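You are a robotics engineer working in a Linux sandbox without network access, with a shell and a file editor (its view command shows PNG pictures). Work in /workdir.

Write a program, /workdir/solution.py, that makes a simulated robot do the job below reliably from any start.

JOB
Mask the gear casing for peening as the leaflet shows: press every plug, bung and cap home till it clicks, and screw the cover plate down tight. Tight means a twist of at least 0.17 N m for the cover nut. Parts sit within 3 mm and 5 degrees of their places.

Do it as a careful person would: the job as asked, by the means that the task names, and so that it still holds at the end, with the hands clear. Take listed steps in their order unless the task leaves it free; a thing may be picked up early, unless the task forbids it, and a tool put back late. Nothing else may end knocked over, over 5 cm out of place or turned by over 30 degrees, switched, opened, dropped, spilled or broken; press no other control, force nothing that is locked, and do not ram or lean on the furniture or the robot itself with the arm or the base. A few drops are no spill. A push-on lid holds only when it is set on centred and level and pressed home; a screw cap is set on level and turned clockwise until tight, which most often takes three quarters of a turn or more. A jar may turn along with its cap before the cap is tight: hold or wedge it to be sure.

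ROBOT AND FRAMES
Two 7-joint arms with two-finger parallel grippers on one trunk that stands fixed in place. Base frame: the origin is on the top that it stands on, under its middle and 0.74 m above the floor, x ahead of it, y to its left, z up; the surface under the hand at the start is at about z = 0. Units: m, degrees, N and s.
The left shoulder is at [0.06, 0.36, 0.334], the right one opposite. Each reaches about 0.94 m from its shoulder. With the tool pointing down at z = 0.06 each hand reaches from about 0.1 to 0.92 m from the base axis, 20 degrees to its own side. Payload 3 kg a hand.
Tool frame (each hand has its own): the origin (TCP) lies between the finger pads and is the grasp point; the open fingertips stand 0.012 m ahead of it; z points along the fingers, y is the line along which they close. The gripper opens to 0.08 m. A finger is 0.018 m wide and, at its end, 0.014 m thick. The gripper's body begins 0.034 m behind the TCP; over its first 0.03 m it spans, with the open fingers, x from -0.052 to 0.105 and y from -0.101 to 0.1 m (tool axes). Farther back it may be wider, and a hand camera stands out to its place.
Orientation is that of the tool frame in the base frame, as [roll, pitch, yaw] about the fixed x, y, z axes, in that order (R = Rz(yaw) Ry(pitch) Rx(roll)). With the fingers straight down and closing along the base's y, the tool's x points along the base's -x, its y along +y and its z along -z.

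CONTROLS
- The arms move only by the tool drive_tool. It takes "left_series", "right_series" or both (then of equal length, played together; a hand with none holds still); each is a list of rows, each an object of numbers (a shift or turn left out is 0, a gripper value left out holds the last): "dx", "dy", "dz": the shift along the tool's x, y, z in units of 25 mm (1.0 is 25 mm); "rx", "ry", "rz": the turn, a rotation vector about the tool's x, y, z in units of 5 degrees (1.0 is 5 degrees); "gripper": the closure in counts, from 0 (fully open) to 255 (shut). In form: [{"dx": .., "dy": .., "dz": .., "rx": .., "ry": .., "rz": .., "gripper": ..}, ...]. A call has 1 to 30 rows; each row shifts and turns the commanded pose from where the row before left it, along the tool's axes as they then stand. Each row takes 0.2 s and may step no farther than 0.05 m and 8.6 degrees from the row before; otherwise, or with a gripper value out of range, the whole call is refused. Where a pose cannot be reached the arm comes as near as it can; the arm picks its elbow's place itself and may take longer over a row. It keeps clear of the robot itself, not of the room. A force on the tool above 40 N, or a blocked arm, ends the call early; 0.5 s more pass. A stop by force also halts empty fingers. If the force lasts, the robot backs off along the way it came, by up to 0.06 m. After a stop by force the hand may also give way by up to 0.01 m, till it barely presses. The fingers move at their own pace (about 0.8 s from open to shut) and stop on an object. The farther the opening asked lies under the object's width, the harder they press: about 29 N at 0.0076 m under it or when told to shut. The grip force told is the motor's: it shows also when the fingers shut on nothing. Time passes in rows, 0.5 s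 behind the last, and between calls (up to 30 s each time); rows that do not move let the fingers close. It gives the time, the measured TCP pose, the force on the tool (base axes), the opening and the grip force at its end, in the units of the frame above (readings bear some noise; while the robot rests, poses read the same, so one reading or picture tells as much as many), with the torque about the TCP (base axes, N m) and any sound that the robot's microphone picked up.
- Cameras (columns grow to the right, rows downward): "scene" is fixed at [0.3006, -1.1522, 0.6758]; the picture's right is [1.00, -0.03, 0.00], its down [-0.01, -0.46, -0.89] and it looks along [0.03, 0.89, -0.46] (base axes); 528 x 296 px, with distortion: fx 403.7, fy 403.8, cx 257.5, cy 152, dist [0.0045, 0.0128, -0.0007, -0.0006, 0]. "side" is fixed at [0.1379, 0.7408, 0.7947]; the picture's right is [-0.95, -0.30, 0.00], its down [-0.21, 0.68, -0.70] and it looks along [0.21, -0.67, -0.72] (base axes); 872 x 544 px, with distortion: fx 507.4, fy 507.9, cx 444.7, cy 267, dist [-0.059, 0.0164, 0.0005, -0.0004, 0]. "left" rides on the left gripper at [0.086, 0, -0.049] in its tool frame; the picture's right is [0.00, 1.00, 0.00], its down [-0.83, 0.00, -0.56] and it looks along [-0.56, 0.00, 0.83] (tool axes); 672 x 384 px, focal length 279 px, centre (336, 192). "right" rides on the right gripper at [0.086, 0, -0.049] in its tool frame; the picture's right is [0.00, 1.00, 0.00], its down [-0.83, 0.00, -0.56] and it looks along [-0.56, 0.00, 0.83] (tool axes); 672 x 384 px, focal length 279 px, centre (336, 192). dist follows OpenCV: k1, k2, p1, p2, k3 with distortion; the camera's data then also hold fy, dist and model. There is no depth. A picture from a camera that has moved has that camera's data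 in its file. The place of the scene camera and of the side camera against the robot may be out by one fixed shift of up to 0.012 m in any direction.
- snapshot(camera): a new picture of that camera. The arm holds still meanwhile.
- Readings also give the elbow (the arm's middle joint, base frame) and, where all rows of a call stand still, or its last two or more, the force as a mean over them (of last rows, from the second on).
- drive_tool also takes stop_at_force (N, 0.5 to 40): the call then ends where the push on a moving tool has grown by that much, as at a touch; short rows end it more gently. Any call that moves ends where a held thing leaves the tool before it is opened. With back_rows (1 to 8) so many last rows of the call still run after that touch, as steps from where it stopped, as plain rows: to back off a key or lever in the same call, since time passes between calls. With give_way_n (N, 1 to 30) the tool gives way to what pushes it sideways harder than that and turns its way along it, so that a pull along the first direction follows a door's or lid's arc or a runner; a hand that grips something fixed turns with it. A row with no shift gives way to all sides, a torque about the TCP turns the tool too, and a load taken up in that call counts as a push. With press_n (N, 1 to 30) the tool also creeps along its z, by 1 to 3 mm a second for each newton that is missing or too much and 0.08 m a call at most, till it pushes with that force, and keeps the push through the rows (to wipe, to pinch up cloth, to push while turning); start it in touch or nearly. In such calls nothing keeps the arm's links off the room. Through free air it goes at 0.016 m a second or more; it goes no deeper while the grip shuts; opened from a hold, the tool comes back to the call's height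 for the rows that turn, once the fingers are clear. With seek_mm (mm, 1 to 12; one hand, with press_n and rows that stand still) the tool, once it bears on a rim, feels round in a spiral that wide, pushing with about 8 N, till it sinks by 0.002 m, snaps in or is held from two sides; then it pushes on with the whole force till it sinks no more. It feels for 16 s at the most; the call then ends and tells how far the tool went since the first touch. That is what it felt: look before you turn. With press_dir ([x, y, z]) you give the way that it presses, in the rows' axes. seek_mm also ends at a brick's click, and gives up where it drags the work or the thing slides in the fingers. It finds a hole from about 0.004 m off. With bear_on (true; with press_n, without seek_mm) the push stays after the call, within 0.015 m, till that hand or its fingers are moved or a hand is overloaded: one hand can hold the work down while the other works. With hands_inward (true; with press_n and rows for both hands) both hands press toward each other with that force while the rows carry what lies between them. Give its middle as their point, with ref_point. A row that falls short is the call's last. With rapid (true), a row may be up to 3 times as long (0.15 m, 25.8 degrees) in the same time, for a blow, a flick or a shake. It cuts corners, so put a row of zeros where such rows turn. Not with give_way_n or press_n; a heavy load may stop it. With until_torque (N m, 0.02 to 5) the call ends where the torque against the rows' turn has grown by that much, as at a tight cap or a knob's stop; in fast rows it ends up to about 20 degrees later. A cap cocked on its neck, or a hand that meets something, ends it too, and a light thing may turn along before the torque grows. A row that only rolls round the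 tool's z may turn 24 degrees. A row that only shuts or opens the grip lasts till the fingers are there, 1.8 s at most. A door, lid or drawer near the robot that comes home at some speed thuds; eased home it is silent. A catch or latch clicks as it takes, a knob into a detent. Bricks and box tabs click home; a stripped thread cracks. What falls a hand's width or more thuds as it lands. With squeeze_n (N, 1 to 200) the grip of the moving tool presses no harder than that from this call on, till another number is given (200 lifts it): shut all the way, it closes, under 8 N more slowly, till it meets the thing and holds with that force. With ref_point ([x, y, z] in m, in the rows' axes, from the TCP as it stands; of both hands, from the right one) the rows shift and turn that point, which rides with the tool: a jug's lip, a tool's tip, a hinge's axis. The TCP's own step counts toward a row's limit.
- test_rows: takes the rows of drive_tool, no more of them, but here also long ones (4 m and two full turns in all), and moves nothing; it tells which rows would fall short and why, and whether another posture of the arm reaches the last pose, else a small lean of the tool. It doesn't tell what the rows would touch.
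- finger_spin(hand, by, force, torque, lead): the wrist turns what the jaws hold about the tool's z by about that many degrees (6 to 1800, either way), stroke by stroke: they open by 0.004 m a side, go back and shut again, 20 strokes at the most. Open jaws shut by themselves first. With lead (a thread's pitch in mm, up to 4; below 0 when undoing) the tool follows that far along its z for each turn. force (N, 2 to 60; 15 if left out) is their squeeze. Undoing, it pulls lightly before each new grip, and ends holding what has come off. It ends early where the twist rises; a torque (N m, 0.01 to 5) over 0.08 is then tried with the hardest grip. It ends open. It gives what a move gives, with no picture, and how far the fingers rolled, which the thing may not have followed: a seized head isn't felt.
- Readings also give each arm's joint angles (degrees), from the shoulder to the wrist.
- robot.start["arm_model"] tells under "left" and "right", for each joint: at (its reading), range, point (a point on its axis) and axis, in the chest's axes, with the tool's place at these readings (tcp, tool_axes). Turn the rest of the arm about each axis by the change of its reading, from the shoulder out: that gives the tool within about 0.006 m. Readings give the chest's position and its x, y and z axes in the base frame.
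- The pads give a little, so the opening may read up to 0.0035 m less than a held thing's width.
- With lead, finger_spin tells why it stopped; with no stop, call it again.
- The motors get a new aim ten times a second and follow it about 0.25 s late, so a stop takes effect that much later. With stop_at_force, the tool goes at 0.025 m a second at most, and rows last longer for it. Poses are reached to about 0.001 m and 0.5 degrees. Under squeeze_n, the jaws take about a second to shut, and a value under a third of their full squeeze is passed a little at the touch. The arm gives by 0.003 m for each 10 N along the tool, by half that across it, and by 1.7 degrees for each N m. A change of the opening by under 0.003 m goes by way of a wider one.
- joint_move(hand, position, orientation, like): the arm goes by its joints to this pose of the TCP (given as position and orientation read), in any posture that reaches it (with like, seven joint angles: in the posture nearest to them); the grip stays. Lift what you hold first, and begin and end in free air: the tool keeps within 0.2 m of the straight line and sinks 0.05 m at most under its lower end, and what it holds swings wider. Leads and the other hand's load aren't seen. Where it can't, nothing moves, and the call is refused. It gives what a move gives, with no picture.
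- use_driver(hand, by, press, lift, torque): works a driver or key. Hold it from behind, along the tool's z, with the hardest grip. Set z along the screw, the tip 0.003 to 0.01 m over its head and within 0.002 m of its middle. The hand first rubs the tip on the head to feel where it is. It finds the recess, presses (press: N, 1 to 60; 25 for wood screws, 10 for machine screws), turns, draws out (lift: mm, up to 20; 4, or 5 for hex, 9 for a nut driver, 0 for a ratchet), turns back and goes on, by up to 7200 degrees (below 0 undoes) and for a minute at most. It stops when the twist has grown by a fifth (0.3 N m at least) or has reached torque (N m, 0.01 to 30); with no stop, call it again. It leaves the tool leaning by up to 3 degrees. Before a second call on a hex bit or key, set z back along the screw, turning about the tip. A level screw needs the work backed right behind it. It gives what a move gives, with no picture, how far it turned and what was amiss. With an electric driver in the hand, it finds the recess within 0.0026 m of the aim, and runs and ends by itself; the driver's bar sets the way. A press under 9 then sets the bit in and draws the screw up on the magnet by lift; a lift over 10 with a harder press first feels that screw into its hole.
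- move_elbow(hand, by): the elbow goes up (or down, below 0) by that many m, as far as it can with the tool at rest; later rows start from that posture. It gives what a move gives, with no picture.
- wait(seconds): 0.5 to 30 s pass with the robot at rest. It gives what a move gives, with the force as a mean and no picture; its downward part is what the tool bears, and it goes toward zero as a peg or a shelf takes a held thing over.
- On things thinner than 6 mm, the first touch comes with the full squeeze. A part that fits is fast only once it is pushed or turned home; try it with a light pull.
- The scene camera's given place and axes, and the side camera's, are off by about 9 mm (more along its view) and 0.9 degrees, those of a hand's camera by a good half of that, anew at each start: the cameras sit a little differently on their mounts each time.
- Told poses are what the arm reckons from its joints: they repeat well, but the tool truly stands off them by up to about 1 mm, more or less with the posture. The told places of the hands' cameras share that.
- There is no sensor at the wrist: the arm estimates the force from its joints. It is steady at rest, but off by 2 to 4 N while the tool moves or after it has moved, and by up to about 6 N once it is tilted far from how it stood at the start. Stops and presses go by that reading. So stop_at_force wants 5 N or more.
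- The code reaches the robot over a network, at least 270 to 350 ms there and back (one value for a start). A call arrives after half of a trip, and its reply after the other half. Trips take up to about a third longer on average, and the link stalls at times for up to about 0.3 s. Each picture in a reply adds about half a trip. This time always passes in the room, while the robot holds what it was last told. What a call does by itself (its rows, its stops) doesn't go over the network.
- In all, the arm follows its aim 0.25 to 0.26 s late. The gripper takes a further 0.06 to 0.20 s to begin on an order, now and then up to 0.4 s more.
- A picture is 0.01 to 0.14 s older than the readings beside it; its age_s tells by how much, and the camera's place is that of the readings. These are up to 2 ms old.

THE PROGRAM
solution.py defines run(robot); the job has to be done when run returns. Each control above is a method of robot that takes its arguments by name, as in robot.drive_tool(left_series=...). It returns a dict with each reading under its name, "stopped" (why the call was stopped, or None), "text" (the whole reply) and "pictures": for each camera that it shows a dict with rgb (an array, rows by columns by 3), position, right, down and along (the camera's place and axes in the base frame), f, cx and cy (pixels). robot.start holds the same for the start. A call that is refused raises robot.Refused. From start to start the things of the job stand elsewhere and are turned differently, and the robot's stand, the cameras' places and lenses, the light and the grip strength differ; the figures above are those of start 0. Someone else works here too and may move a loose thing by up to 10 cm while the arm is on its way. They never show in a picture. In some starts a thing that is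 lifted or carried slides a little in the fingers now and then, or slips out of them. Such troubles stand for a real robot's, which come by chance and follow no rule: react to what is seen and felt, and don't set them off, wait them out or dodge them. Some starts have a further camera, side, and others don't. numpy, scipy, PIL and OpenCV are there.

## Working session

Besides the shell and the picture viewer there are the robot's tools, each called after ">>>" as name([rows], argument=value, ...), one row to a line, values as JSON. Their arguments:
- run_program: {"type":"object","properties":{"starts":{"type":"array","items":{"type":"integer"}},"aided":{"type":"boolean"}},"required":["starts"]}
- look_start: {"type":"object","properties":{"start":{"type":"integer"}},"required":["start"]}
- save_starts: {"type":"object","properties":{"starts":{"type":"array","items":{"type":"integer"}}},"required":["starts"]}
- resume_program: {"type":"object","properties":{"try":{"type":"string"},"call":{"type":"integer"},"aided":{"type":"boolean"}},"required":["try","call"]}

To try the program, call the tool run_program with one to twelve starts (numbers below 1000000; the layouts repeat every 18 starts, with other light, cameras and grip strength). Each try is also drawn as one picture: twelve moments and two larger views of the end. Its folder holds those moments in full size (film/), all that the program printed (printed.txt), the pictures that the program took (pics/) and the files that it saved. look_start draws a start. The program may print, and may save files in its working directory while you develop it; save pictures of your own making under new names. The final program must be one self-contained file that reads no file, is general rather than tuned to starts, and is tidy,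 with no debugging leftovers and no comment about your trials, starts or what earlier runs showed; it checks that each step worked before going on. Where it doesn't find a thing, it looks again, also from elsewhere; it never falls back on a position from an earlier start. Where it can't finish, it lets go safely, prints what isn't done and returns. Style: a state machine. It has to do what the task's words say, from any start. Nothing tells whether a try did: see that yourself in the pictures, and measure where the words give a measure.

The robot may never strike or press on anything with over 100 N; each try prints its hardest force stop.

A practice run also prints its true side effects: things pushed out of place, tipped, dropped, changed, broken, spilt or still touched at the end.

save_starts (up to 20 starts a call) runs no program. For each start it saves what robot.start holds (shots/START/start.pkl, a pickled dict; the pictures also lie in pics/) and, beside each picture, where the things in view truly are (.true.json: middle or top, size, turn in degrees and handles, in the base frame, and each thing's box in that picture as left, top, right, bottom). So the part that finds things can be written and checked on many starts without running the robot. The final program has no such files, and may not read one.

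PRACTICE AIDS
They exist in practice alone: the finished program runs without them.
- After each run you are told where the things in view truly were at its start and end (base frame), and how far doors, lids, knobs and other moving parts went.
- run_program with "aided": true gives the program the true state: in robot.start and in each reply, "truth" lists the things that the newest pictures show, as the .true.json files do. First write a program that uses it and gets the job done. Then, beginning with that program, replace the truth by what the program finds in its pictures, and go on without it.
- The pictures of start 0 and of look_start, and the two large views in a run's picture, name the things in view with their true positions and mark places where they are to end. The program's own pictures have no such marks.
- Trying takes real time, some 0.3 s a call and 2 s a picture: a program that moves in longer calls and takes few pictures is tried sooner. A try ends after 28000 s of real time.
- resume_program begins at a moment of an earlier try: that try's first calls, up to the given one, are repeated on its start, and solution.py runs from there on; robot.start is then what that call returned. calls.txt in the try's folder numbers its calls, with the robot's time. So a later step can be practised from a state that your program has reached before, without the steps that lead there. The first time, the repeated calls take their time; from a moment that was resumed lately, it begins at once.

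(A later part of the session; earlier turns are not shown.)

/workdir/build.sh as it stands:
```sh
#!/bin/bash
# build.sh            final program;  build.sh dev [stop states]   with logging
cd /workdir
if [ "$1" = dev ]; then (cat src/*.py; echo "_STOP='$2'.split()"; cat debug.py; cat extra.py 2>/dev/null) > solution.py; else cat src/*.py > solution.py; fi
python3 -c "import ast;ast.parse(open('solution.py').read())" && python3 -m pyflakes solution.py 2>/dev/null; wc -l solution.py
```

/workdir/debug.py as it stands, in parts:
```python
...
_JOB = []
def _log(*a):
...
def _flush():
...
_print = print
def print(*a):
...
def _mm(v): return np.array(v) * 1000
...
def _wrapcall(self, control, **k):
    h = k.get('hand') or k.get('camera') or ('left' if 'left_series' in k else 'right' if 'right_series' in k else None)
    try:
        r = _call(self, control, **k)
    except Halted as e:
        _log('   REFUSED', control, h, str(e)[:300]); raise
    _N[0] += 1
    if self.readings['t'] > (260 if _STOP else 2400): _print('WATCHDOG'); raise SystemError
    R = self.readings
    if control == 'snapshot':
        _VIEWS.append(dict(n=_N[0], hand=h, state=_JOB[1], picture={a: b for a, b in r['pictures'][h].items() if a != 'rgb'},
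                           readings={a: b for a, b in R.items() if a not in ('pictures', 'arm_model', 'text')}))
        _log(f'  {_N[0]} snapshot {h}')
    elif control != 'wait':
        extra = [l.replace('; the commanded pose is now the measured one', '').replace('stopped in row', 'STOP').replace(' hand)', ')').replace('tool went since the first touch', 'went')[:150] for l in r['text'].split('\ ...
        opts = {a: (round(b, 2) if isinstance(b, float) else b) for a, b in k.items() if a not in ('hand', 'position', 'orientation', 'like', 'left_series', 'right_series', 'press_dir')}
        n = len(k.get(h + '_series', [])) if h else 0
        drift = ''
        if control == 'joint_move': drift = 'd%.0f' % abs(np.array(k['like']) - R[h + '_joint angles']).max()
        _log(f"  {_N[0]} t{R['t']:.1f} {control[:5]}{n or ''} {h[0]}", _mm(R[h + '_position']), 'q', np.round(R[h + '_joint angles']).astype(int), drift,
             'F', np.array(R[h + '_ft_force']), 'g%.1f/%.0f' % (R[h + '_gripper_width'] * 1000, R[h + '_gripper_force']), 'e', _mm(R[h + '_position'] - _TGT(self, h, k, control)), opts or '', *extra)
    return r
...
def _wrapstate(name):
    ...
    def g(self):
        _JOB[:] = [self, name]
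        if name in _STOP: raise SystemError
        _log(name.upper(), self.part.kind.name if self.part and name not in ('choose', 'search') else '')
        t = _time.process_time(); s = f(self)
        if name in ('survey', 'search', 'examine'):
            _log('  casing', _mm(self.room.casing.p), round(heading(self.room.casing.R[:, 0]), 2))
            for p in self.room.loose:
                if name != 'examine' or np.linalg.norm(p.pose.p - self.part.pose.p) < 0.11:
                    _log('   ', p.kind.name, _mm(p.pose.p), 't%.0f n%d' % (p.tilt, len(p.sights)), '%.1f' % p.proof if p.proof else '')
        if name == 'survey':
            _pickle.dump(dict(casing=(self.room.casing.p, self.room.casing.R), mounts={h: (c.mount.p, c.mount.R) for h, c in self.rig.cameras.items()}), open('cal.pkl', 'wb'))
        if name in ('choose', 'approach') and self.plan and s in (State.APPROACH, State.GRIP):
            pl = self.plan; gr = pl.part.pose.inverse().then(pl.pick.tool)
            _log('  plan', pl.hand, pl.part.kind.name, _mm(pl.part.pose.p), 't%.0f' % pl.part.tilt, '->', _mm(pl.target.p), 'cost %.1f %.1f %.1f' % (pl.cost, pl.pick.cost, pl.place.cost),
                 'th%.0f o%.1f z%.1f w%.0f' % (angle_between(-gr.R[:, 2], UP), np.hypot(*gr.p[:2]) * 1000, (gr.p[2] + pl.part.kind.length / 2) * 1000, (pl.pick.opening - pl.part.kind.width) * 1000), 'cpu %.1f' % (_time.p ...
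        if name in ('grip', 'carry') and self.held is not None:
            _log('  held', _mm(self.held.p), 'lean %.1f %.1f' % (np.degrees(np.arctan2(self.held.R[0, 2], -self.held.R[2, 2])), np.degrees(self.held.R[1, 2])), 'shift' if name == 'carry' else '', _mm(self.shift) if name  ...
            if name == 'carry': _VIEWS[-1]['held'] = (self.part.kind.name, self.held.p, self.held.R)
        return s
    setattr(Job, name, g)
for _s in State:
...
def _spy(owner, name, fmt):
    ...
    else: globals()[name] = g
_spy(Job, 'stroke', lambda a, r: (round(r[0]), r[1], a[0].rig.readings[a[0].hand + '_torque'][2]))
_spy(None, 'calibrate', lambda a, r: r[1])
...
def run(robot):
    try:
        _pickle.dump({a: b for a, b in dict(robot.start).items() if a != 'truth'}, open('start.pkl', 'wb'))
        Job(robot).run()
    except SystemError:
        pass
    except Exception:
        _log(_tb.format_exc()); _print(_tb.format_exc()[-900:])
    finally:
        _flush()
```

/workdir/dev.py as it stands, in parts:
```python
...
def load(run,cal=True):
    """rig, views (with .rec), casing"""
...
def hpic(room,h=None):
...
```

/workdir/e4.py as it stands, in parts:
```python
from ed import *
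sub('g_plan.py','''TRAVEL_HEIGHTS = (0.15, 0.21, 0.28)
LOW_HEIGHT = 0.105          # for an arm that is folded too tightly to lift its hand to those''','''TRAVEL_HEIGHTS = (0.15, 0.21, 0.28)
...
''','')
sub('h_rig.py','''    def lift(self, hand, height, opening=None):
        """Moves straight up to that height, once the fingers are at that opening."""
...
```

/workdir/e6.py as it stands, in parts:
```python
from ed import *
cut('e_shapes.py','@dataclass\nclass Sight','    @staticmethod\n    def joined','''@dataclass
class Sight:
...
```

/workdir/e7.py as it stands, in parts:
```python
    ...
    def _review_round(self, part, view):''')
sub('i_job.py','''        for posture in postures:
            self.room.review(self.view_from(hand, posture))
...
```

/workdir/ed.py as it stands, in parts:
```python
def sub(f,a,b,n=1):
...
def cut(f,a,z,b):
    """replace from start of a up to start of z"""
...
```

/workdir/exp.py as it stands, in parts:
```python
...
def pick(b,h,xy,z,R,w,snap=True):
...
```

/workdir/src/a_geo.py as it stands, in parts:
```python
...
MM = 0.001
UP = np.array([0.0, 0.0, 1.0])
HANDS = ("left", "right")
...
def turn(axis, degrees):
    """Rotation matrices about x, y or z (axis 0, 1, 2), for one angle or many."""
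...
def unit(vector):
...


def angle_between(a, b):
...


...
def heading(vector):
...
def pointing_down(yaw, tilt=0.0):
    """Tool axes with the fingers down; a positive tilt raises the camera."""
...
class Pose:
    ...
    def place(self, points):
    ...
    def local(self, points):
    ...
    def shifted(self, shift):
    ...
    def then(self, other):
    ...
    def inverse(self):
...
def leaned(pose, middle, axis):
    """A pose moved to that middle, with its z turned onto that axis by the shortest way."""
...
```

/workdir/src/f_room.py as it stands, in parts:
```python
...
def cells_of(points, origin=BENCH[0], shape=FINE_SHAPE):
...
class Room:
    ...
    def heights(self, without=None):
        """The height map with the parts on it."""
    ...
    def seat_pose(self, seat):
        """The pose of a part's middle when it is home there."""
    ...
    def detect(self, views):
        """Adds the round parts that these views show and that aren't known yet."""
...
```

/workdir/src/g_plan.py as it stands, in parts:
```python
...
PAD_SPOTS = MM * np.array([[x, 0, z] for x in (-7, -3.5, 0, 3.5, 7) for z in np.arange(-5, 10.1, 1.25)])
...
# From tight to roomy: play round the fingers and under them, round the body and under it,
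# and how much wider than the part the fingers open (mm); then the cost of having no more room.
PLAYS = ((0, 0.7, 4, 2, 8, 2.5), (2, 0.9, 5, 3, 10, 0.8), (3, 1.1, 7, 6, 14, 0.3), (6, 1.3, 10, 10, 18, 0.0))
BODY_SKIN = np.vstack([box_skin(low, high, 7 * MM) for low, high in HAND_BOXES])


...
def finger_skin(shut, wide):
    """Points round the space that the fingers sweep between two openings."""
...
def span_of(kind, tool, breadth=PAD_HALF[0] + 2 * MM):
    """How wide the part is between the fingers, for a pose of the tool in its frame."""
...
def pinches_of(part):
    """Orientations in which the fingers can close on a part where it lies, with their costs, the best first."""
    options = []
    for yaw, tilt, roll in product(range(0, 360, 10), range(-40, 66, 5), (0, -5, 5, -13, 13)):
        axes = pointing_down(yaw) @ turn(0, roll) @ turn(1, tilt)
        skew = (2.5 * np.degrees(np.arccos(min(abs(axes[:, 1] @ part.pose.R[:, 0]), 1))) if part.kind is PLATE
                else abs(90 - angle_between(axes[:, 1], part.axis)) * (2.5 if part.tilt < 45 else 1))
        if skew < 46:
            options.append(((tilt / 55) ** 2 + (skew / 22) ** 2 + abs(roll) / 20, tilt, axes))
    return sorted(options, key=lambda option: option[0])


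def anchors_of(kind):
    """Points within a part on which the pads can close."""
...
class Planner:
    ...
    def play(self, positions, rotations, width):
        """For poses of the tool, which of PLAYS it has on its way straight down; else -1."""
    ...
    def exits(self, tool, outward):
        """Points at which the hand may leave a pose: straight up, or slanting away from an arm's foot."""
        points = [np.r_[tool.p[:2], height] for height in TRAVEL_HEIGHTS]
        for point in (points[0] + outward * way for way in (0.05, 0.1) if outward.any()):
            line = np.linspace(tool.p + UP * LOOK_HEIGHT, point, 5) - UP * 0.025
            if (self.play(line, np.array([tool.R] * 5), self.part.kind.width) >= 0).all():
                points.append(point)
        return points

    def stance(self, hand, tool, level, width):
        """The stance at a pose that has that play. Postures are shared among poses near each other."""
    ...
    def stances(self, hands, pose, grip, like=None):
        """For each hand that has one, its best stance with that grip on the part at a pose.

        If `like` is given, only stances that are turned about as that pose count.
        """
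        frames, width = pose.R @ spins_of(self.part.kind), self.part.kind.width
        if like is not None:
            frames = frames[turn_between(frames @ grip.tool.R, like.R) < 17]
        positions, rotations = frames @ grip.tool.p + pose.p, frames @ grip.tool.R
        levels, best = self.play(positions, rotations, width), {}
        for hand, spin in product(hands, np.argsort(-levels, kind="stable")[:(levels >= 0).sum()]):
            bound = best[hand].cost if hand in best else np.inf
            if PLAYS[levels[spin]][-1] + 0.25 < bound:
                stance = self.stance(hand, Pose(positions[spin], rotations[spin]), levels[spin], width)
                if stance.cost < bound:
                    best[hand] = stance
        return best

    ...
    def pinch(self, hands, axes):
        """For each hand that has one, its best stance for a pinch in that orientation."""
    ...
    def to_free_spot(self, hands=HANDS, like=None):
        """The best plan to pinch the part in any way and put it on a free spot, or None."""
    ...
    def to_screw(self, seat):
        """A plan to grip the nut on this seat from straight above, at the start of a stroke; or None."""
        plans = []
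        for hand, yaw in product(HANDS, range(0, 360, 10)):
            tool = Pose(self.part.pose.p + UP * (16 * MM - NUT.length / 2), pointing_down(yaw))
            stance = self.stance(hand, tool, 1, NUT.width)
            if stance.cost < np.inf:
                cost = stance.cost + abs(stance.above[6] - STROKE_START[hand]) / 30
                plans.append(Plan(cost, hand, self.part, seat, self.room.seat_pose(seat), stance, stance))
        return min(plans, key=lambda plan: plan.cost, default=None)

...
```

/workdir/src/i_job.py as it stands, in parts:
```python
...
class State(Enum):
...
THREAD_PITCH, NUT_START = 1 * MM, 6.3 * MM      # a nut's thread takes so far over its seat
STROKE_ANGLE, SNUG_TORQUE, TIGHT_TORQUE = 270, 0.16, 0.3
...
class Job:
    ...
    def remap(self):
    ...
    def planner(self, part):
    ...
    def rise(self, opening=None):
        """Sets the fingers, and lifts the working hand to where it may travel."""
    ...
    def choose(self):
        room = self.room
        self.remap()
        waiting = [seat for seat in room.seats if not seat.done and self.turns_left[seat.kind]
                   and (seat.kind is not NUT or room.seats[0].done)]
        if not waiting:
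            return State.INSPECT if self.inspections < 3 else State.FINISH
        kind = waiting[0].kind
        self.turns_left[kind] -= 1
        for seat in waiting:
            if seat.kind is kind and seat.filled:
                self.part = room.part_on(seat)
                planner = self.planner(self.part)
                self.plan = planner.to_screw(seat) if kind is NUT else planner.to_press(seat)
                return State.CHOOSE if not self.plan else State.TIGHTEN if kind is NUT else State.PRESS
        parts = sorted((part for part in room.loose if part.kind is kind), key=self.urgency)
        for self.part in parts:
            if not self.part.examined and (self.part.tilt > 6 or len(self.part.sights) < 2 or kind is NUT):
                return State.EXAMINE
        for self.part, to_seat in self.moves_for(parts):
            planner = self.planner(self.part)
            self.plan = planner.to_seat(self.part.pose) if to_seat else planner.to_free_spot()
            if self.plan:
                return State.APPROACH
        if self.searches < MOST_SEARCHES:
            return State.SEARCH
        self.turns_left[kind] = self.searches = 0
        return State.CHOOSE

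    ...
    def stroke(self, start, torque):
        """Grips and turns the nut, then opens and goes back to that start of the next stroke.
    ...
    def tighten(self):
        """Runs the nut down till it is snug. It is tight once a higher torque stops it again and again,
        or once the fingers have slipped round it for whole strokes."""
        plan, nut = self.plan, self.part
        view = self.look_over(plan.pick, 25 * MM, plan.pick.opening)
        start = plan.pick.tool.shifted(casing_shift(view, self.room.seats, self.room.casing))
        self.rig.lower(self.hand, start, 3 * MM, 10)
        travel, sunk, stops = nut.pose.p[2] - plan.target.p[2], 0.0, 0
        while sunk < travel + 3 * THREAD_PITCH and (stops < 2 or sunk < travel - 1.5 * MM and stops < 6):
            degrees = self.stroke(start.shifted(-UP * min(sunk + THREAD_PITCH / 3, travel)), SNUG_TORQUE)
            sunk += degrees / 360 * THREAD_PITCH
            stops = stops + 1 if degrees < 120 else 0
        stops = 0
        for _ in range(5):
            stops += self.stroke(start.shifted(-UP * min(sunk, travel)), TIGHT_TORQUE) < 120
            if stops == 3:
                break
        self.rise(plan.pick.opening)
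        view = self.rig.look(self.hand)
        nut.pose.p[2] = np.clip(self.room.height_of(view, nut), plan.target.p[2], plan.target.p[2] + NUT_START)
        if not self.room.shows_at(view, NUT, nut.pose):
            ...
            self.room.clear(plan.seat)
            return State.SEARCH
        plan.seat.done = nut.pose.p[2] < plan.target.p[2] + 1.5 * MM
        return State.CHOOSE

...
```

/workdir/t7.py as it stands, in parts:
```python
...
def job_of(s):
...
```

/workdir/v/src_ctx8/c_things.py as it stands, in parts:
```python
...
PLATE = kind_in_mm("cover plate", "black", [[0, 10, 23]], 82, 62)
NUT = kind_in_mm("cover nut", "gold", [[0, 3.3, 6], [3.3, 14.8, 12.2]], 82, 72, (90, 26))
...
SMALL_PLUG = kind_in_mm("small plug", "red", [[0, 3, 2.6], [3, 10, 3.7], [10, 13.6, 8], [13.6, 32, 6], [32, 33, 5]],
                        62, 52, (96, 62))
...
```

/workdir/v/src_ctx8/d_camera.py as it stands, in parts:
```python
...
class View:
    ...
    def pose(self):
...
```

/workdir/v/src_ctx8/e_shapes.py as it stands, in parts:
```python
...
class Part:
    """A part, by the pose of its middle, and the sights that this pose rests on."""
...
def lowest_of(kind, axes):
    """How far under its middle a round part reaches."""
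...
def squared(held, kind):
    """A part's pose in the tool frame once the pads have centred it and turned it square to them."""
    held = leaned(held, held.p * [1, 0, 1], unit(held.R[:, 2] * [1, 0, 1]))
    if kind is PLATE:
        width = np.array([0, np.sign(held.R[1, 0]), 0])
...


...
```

```bash
cd /workdir; python3 - <<'E'
from ed import *
J='i_job.py'
sub('h_rig.py','''        for sound in re.findall(r"\\b(?:snap|pop)\\b", reply["text"]):''','''        for sound in re.findall("snap|pop", " ".join(re.findall("heard:.*", reply["text"]))):''')
cut(J,'        travel, sunk, stops = nut.pose','        self.rise(plan.pick.opening)\n        view','''        travel, sunk, stops, holds = nut.pose.p[2] - plan.target.p[2], 0.0, 0, 0
        while stops < 2 and sunk < travel + 3 * THREAD_PITCH:
            degrees = self.stroke(start.shifted(-UP * min(sunk + THREAD_PITCH / 3, travel)),
                                  SNUG_TORQUE if sunk > travel - THREAD_PITCH else TIGHT_TORQUE)
            sunk, stops = sunk + max(degrees, 60) / 360 * THREAD_PITCH, stops + 1 if degrees < 120 else 0
        for _ in range(5):
            holds += self.stroke(start.shifted(-UP * min(sunk, travel)), TIGHT_TORQUE) < 120
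            if holds == 3:
                break
''')
sub(J,'plan.seat.done = nut.pose.p[2] < plan.target.p[2] + 1.5 * MM','plan.seat.done = (stops == 2 or travel < 2 * MM) and nut.pose.p[2] < plan.target.p[2] + 2 * MM')
sub(J,'''                return State.CHOOSE if not self.plan else State.TIGHTEN if kind is NUT else State.PRESS
''','''                seat.done = not self.plan and self.rig.clicked
                return State.CHOOSE if not self.plan else State.TIGHTEN if kind is NUT else State.PRESS
''')
E
cat > t32.py <<'E'
from t7 import *
J=job_of(5); r=J.room
rig,V,casing=load('019_start23')
idx=[i for i,x in enumerate(V.recs) if x['state'] in('search','examine')]
vs=[V[i] for i in idx[-12:]]
r.loose=[]
for seat in r.seats:
    if seat.kind is SMALL_PLUG and np.linalg.norm(r.seat_pose(seat).p[:2]-[.268,.296])<.01: continue
    seat.filled=seat.done=True; r.fitted.append(Part(seat.kind,r.seat_pose(seat)))
r.detect(vs); p=r.loose[0]; print(p.pose.p,p.axis,heading(p.axis))
pickle.dump((p.pose.p,p.pose.R),open('v/plug23.pkl','wb'))
J.remap(); P=J.planner(p)
for yaw in range(0,360,10):
    row=[]
    for tilt,roll in ((0,0),(-20,0),(20,0),(40,0),(0,13),(0,-13),(0,25),(0,-25)):
        axes=pointing_down(yaw)@turn(0,roll)@turn(1,tilt)
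        lv=max(P.play(Pose(p.pose.place(a),axes).place(-PAD_SPOTS),np.broadcast_to(axes,(len(PAD_SPOTS),3,3)),0.036).max() for a in anchors_of(p.kind))
        b=P.pinch(HANDS,axes) if lv>=0 else {}
        row.append(f"{lv:2d}{''.join(h[0] for h in b):2s}")
    print(yaw,'skew %.0f'%abs(90-angle_between(pointing_down(yaw)[:,1],p.axis)),' '.join(row))
E
OMP_NUM_THREADS=1 python3 t32.py
```

```text
Traceback (most recent call last):
  File "/workdir/t32.py", line 3, in <module>
    rig,V,casing=load('019_start23')
                 ~~~~^^^^^^^^^^^^^^^
  File "/workdir/dev.py", line 22, in load
    for h in HANDS: rig.cameras[h].mount=Pose(*c['mounts'][h])
                    ^^^^^^^^^^^
AttributeError: 'FakeRobot' object has no attribute 'cameras'
```

```bash
cd /workdir; python3 - <<'E'
s=open('t32.py').read()
s=s.replace("J=job_of(5); r=J.room\nrig,V,casing=load('019_start23')","rig,V,casing=load('019_start23')\nJ=job_of(5); r=J.room")
open('t32.py','w').write(s)
E
OMP_NUM_THREADS=1 python3 t32.py
```

```text
[0.17 0.26 0.01] [-0.99 -0.1  -0.11] -174.02981386336066
0 skew 6 -1   -1   -1   -1   -1   -1   -1   -1  
10 skew 4 -1   -1   -1   -1   -1   -1   -1   -1  
20 skew 14 -1   -1   -1   -1   -1   -1   -1   -1  
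30 skew 24 -1   -1   -1   -1   -1   -1   -1   -1  
40 skew 34 -1   -1   -1   -1   -1   -1   -1   -1  
50 skew 44 -1   -1   -1   -1   -1   -1   -1   -1  
60 skew 54 -1   -1   -1   -1   -1   -1   -1   -1  
70 skew 63 -1   -1   -1   -1   -1   -1   -1   -1  
80 skew 73 -1   -1   -1   -1   -1   -1   -1   -1  
90 skew 81 -1   -1   -1   -1   -1   -1   -1   -1  
100 skew 82 -1   -1   -1   -1   -1   -1   -1   -1  
110 skew 75 -1   -1   -1   -1   -1   -1   -1   -1  
120 skew 65 -1   -1   -1   -1   -1   -1   -1   -1  
130 skew 55 -1   -1   -1   -1   -1   -1   -1   -1  
140 skew 46 -1   -1   -1   -1   -1   -1   -1   -1  
150 skew 36 -1   -1   -1   -1   -1   -1   -1   -1  
160 skew 26 -1   -1   -1   -1   -1   -1   -1   -1  
170 skew 16 -1   -1   -1   -1   -1   -1   -1   -1  
180 skew 6 -1   -1   -1   -1   -1   -1   -1   -1  
190 skew 4 -1   -1   -1   -1   -1   -1   -1   -1  
200 skew 14 -1   -1   -1   -1   -1   -1   -1   -1  
210 skew 24 -1   -1   -1   -1   -1   -1   -1   -1  
220 skew 34 -1   -1   -1   -1   -1   -1   -1   -1  
230 skew 44 -1   -1   -1   -1   -1   -1   -1   -1  
240 skew 54 -1   -1   -1   -1   -1   -1   -1   -1  
250 skew 63 -1   -1   -1   -1   -1   -1   -1   -1  
260 skew 73 -1   -1   -1   -1   -1   -1   -1   -1  
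270 skew 81 -1   -1   -1   -1   -1   -1   -1   -1  
280 skew 82 -1   -1   -1   -1   -1   -1   -1   -1  
290 skew 75 -1   -1   -1   -1   -1   -1   -1   -1  
300 skew 65 -1   -1   -1   -1   -1   -1   -1   -1  
310 skew 55 -1   -1   -1   -1   -1   -1   -1   -1  
320 skew 46 -1   -1   -1   -1   -1   -1   -1   -1  
330 skew 36 -1   -1   -1   -1   -1   -1   -1   -1  
340 skew 26 -1   -1   -1   -1   -1   -1   -1   -1  
350 skew 16 -1   -1   -1   -1   -1   -1   -1   -1  
```

```bash
cd /workdir; cat > t33.py <<'E'
from t7 import *
J=job_of(5); r=J.room
r.loose=[Part(SMALL_PLUG,Pose(*pickle.load(open('v/plug23.pkl','rb'))))]
for seat in r.seats:
    if seat.kind is SMALL_PLUG and np.linalg.norm(r.seat_pose(seat).p[:2]-[.268,.296])<.01: continue
    seat.filled=seat.done=True; r.fitted.append(Part(seat.kind,r.seat_pose(seat)))
p=r.loose[0]
J.remap(); P=J.planner(p)
if __name__=='__main__':
    h=np.maximum(P.widened[0],r.heights()); a=hpic(r,h)[0:400,800+80:800+500]
    cv2.imwrite('v/a.png',cv2.resize(a,None,fx=2,fy=2,interpolation=cv2.INTER_NEAREST))
    for yaw in range(0,360,10):
        row=[]
        for tilt in (-30,-20,-10,0,10,20,30):
            best=-99
            for roll in (0,-8,8,-16,16,-25,25):
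                axes=pointing_down(yaw)@turn(0,roll)@turn(1,tilt)
                for an in anchors_of(p.kind):
                    pos=Pose(p.pose.place(an),axes).place(-PAD_SPOTS[[-1,-7,-14,-21,-27,-40,12,25]])
                    pts=BODY_SKIN[::3]@axes.T+pos[:,None]
                    best=max(best,((pts[...,2]-P.widened[4][cells_of(pts)]).min(1)).max()*1000)
            row.append('%4.0f'%best)
        print(yaw,' '.join(row))
E
OMP_NUM_THREADS=1 python3 t33.py
```

```text
0  -99  -99  -99   11   25   17    3
10  -97  -81  -68  -57  -14  -10  -13
20  -86  -81  -68  -65  -55  -51  -60
30  -86  -81  -69  -65  -63  -70  -75
40  -78  -72  -69  -69  -69  -72  -72
50  -77  -72  -71  -68  -71  -73  -77
60  -74  -73  -70  -72  -70  -78  -83
70  -68  -64  -66  -68  -74  -78  -83
80  -59  -59  -61  -62  -74  -78  -83
90   -2  -41  -61  -62  -65  -78  -84
100    1   15   -2  -57  -65  -78  -84
110    3   19   19   -6  -47  -69  -99
120    1   20   22   -6  -29  -99  -99
130   -6   15   21   12  -87  -99  -99
140  -54  -20    4    0  -89  -99  -99
150  -55  -34  -13  -15  -87  -99  -99
160  -53  -36  -20   -8  -14  -99  -99
170  -56  -39  -23  -12  -31  -59  -99
180  -51  -29  -10  -22  -54  -72  -86
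190  -49  -31  -32  -48  -68  -81  -86
200  -56  -48  -46  -65  -70  -81  -86
210  -74  -68  -66  -68  -70  -81  -86
220  -74  -75  -73  -71  -70  -74  -77
230  -75  -71  -71  -71  -72  -74  -77
240  -83  -78  -70  -72  -74  -75  -75
250  -83  -78  -74  -65  -65  -67  -71
260  -83  -78  -74  -62  -61  -59  -60
270  -83  -78  -65  -62  -63  -42  -30
280  -99  -99  -65  -44  -38  -40  -39
290  -99  -99  -99  -89  -47  -31  -39
300  -99  -99  -99  -90  -77  -56  -31
310  -99  -99  -99  -90  -77  -64  -45
320  -99  -99  -99  -90  -77  -66  -49
330  -99  -99  -99  -90  -77  -65  -19
340  -99  -99  -99  -90  -77  -57    1
350  -99  -99  -99  -90  -72    7   15
```

View /workdir/v/a.png

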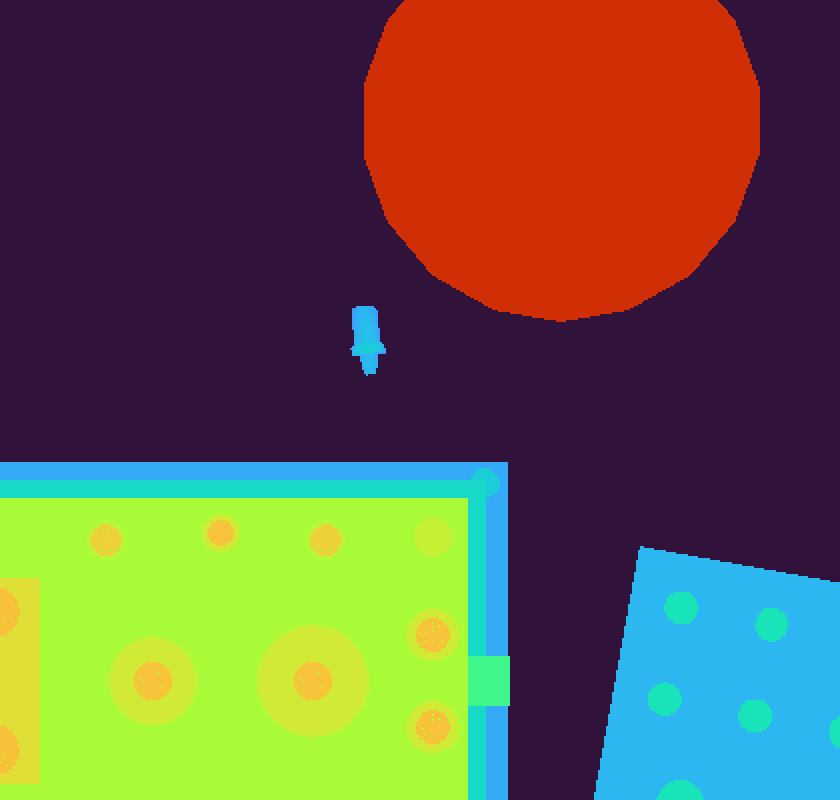

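```bash
cd /workdir; cat > t34.py <<'E'
from t33 import *
t=time.time()
for yaw in list(range(-20,21,5))+list(range(90,150,5)):
    row=[]
    for tilt in range(-30,41,5):
        for roll in (0,-5,5,-10,10,-15,15,-20,20):
            axes=pointing_down(yaw)@turn(0,roll)@turn(1,tilt)
            b=P.pinch(HANDS,axes)
            if b: row.append(f"t{tilt}r{roll}{''.join(h[0] for h in b)}{min(x.cost for x in b.values()):.0f}w{min(x.opening for x in b.values())*1000:.0f}")
    print(yaw,'skew %.0f'%abs(90-angle_between(pointing_down(yaw)[:,1],p.axis)),' '.join(row))
print(time.time()-t)
E
OMP_NUM_THREADS=1 python3 t34.py
```

```text
-20 skew 26 
-15 skew 21 
-10 skew 16 
-5 skew 11 
0 skew 6 
5 skew 1 
10 skew 4 
15 skew 9 
20 skew 14 
90 skew 81 
95 skew 83 
100 skew 82 
105 skew 79 
110 skew 75 
115 skew 70 
120 skew 65 
125 skew 60 
130 skew 55 
135 skew 51 
140 skew 46 
145 skew 41 
9.981348514556885
```

```bash
cd /workdir; cat > t34.py <<'E'
from t33 import *
t=time.time()
print(p.pose.p,p.axis, lowest_of(p.kind,p.axis))
for yaw in list(range(-20,21,10))+list(range(90,150,10)):
    row=[]
    for tilt in range(-30,41,10):
        for roll in (0,-5,5,-10,10,-15,15,-20,20):
            axes=pointing_down(yaw)@turn(0,roll)@turn(1,tilt)
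            best=None
            for an in anchors_of(p.kind):
                tool=Pose(p.pose.place(an),axes)
                width=2*MM*np.ceil(span_of(p.kind,p.pose.inverse().then(tool),16*MM)/(2*MM))
                pos=tool.place(-PAD_SPOTS)
                f=finger_skin(p.kind.width,width+8*MM)[::3]@axes.T+pos[:,None]; b=BODY_SKIN[::3]@axes.T+pos[:,None]
                m=np.minimum((f[...,2]-P.widened[0][cells_of(f)]).min(1)-0.7*MM,(b[...,2]-P.widened[4][cells_of(b)]).min(1)-2*MM)
                if best is None or m.max()>best[0]: best=(m.max(),pos[m.argmax()],width)
            if best[0]>-0.002:
                c=[P.stance(h,Pose(best[1],axes),0,best[2]).cost for h in HANDS]
                row.append(f"t{tilt}r{roll}:{best[0]*1000:.1f} c{min(c):.0f}")
    print(yaw,'skew %.0f'%abs(90-angle_between(pointing_down(yaw)[:,1],p.axis)),' '.join(row))
print(time.time()-t)
E
OMP_NUM_THREADS=1 python3 t34.py
```

```text
[0.17 0.26 0.01] [-0.99 -0.1  -0.11] 0.007717777668853806
-20 skew 26 
-10 skew 16 
0 skew 6 t20r-15:-0.9 c4 t30r-10:-0.8 c4
10 skew 4 
20 skew 14 
90 skew 81 
100 skew 82 
110 skew 75 t-20r5:-0.1 c5 t-20r10:-1.7 c5 t-10r5:-0.2 c4
120 skew 65 t-20r5:-1.2 c4 t-20r10:-1.8 c5
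130 skew 55 t-20r5:-0.5 c4
140 skew 46 
26.555981636047363
```

```bash
cd /workdir; python3 - <<'E'
from ed import *
G='g_plan.py'
sub(G,'''# and how much wider than the part the fingers open (mm); then the cost of having no more room.
PLAYS = ((0, 0.7, 4, 2, 8, 2.5), (2, 0.9, 5, 3, 10, 0.8), (3, 1.1, 7, 6, 14, 0.3), (6, 1.3, 10, 10, 18, 0.0))''',
'''# and how much wider than the part the fingers open (mm); then the cost of having no more room.
# The first is only for fetching a part out of a tight corner.
PLAYS = ((0, 0.0, 2, 0, 6, 7.0), (0, 0.7, 4, 2, 8, 2.5), (2, 0.9, 5, 3, 10, 0.8), (3, 1.1, 7, 6, 14, 0.3),
         (6, 1.3, 10, 10, 18, 0.0))''')
sub(G,'[:(levels >= 0).sum()]','[:(levels > 0).sum()]')
sub(G,'self.stance(hand, tool, 1, NUT.width)','self.stance(hand, tool, 2, NUT.width)')
sub(G,'self.part.kind.width) >= 0).all():','self.part.kind.width) > 0).all():')
sub(G,'(0, -5, 5, -13, 13)','(0, -5, 5, -10, 10, -15, 15)')
sub(G,'''        if skew < 46:
            options.append(((tilt / 55) ** 2 + (skew / 22) ** 2 + abs(roll) / 20, tilt, axes))''',
'''        if skew < 46 or part.kind is not PLATE and part.tilt > 45:
            askew = min(skew / 22, 2 + (90 - skew) / 60) if skew <= 90 else skew / 22       # end to end holds too
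            options.append(((tilt / 55) ** 2 + askew ** 2 + abs(roll) / 20, tilt, axes))''')
sub(G,'min(skew / 22, 2 + (90 - skew) / 60) if skew <= 90 else skew / 22 ','min(skew / 22, 2 + abs(90 - skew) / 60)')
sub('e_shapes.py','''    """A part's pose in the tool frame once the pads have centred it and turned it square to them."""
    held = leaned(held, held.p * [1, 0, 1], unit(held.R[:, 2] * [1, 0, 1]))
''','''    """A part's pose in the tool frame once the pads have centred it and, unless they hold it
    by its ends, turned it square to them."""
    held = leaned(held, held.p * [1, 0, 1], unit(held.R[:, 2] * [1, abs(held.R[1, 2]) > 0.85, 1]))
''')
E
cat > t34.py <<'E'
from t33 import *
for dx,dy,dyaw in ((0,0,0),(-1,1,0),(1,1,5),(-2,2,-5),(-4,4,0),(0,6,20),(0,0,45),(0,0,90),(0,0,135)):
    q=Part(SMALL_PLUG,Pose(p.pose.p+[dx*MM,dy*MM,0],turn(2,dyaw)@p.pose.R)); r.loose=[q]; J.remap(); t=time.time()
    pl=J.planner(q).to_free_spot()
    if pl:
        g=q.pose.inverse().then(pl.pick.tool)
        print(dx,dy,dyaw,pl.hand,f"c{pl.cost:.1f} {pl.pick.cost:.1f} open {pl.pick.opening*1000:.0f} lean{angle_between(-pl.pick.tool.R[:,2],UP):.0f} roll{np.degrees(pl.pick.tool.R[2,1]):.0f} skew{np.degrees(np.arcsin(g.R[2,1])):.0f}",pl.pick.tool.p*1000,pl.pick.tool.local(q.pose.p)*1000,'%.0fs'%(time.time()-t))
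    else: print(dx,dy,dyaw,None,'%.0fs'%(time.time()-t))
E
OMP_NUM_THREADS=1 python3 t34.py
```

```text
0 0 0 right c16.7 9.3 open 24 lean7 roll5 skew5 [186.92 265.21  17.66] [-16.16   1.21  11.45] 43s
-1 1 0 right c17.9 10.7 open 26 lean31 roll10 skew-7 [165.19 261.75  19.49] [-9.1   0.32  8.5 ] 45s
1 1 5 right c18.2 10.7 open 26 lean27 roll10 skew-12 [171.24 262.53  19.94] [-4.79 -0.54 11.26] 46s
-2 2 -5 right c17.8 10.8 open 24 lean31 roll10 skew-2 [164.18 262.97  19.49] [-9.1   0.09  8.46] 46s
-4 4 0 right c17.6 10.4 open 26 lean5 roll0 skew6 [186.51 268.47  18.63] [-19.67   1.34  12.59] 44s
0 6 20 None 20s
0 0 45 right c23.2 10.9 open 48 lean30 roll5 skew-51 [163.88 256.05  19.04] [-11.05   6.07   7.25] 45s
0 0 90 right c18.5 9.7 open 28 lean11 roll-5 skew14 [171.1  255.41  16.72] [-6.01 -0.65 10.2 ] 45s
0 0 135 right c18.5 9.8 open 28 lean10 roll-10 skew-10 [176.76 254.45  16.77] [-11.11   1.3    8.87] 45s
```

```bash
cd /workdir; python3 - <<'E'
import json,glob
f=glob.glob('shots/0/pics/*left.true.json')[0]; d=json.load(open(f)); print(d.keys()); print(d['things'][:2])
s=open('debug.py').read()
s=s.replace('''        return s
    setattr(Job, name, g)''','''        if name in ('grip', 'carry', 'set', 'release', 'press', 'tighten', 'approach') and self.rig.readings.get('truth'):
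            T = self.rig.readings['truth']; T = T['things'] if isinstance(T, dict) else T
            tool = self.rig.tool(self.hand)
            c = [x for x in T if x['name'] == self.part.kind.name]
            if c:
                x = min(c, key=lambda x: np.linalg.norm(np.array(x['centre']) - (tool.p if self.held is not None else self.part.pose.p if name in ('approach', 'grip') else self.plan.target.p)))
                _log('    TRUE', _mm(x['centre']), 'tilt', x.get('tilt'), 'tool', _mm(tool.local(x['centre'])) if self.held is not None else '', 'est', _mm(self.part.pose.p) if name == 'approach' else '')
        return s
    setattr(Job, name, g)''')
s=s.replace("_spy(Job, 'stroke', lambda a, r: (round(r[0]), r[1], a[0].rig.readings[a[0].hand + '_torque'][2]))","_spy(Job, 'stroke', lambda a, r: (round(r), a[2]))")
s=s.replace("if a not in ('pictures', 'arm_model', 'text')}))","if a not in ('pictures', 'arm_model', 'text')}, part=_JOB[0].part and _JOB[0].part.kind.name, before=_JOB[0].held and (_JOB[0].held.p, _JOB[0].held.R)))")
s=s.replace('''    finally:
        _flush()''','''    finally:
        _flush()
        try:
            job = _JOB[0]; T = job.rig.readings.get('truth') or []; T = T['things'] if isinstance(T, dict) else T
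            if T: _print('tilts', ' '.join('%s:%s' % (x['name'].replace(' ', '')[:7], x.get('tilt')) for x in T if (x.get('tilt') or 0) > 1))
        except Exception:
            pass''')
open('debug.py','w').write(s)
E
./build.sh dev; OMP_NUM_THREADS=1 timeout 560 python3 t7.py 0 4 12 13
```

```text
dict_keys(['time_s', 'things'])
[{'name': 'cover plate', 'centre': [0.292, -0.215, 0.009], 'size': [0.046, 0.102, 0.01], 'yaw': 0.0, 'tilt': 0, 'foot_top_z': [0.004, 0.014]}, {'name': 'small plug', 'centre': [0.268, 0.404, 0.017], 'size': [0.016, 0.016, 0.033], 'yaw': -66.0, 'tilt': 0, 'foot_top_z': [0.0, 0.033]}]
2385 solution.py
start 0 52s worst 13s done 17 LEFT []
   wide plug   [394. 454.  13.] t 73 l  c7.7 3.2 0.7 th70 o7.5 z28.7 w8 lean15 roll-14 skew0 [1, 1] 1.3s
   small plug  [268. 404.  16.] t  0 r  c3.3 1.0 0.4 th21 o0.0 z31.7 w18 lean21 roll0 skew-0 [1, 1] 12.7s
start 4 77s worst 21s done 17 LEFT []
   cover nut   [423.  45.   7.] t  1 r  c5.6 2.9 0.2 th7 o3.0 z18.4 w8 lean6 roll-0 skew0 [1, 1] 0.7s
   stud cap    [ 140. -156.   11.] t  0 r  c4.5 1.3 1.3 th35 o0.0 z18.1 w18 lean35 roll0 skew0 [1, 1] 20.7s
   small plug  [342. 586.   8.] t 97 l  c7.0 2.2 0.6 th70 o9.0 z28.7 w10 lean27 roll0 skew-0 [1, 2] 0.8s
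start 12 58s worst 26s done 17 LEFT []
   stud cap    [ 135. -264.   11.] t  0 l  c10.0 4.2 1.4 th28 o10.5 z22.6 w8 lean28 roll-0 skew-0 [3, 3] 1.8s
   stud cap    [ 182. -183.    8.] t 86 l RELAY [420. 530.   8.] t90 c7.5 2.0 1.4 th76 o8.1 z7.9 w11 lean10 roll0 skew-1 [1, 2] 25.5s
   stud cap    [420. 530.   8.] t 90 l  c7.6 0.6 3.2 th56 o9.0 z15.1 w18 lean34 roll-0 skew0 [1, 2] 0.9s
   small plug  [324. 430.   8.] t 97 l  c7.1 2.1 0.7 th49 o10.5 z28.7 w14 lean48 roll-0 skew0 [2, 1] 1.1s
start 13 63s worst 13s done 17 LEFT []
   cover plate [160. 127.   5.] t  0 r RELAY [ 480. -410.    6.] t0 c6.7 3.9 1.6 th16 o4.3 z18.9 w14 lean16 roll5 skew5 [1, 2] 4.2s
   stud cap    [ 508. -233.    7.] t 90 r  c7.1 1.6 1.6 th63 o9.0 z15.1 w10 lean27 roll0 skew0 [1, 1] 1.4s
   small plug  [311. 586.  17.] t  0 l  c4.0 0.5 1.4 th35 o0.0 z33.2 w18 lean35 roll0 skew0 [1, 1] 13.3s
```

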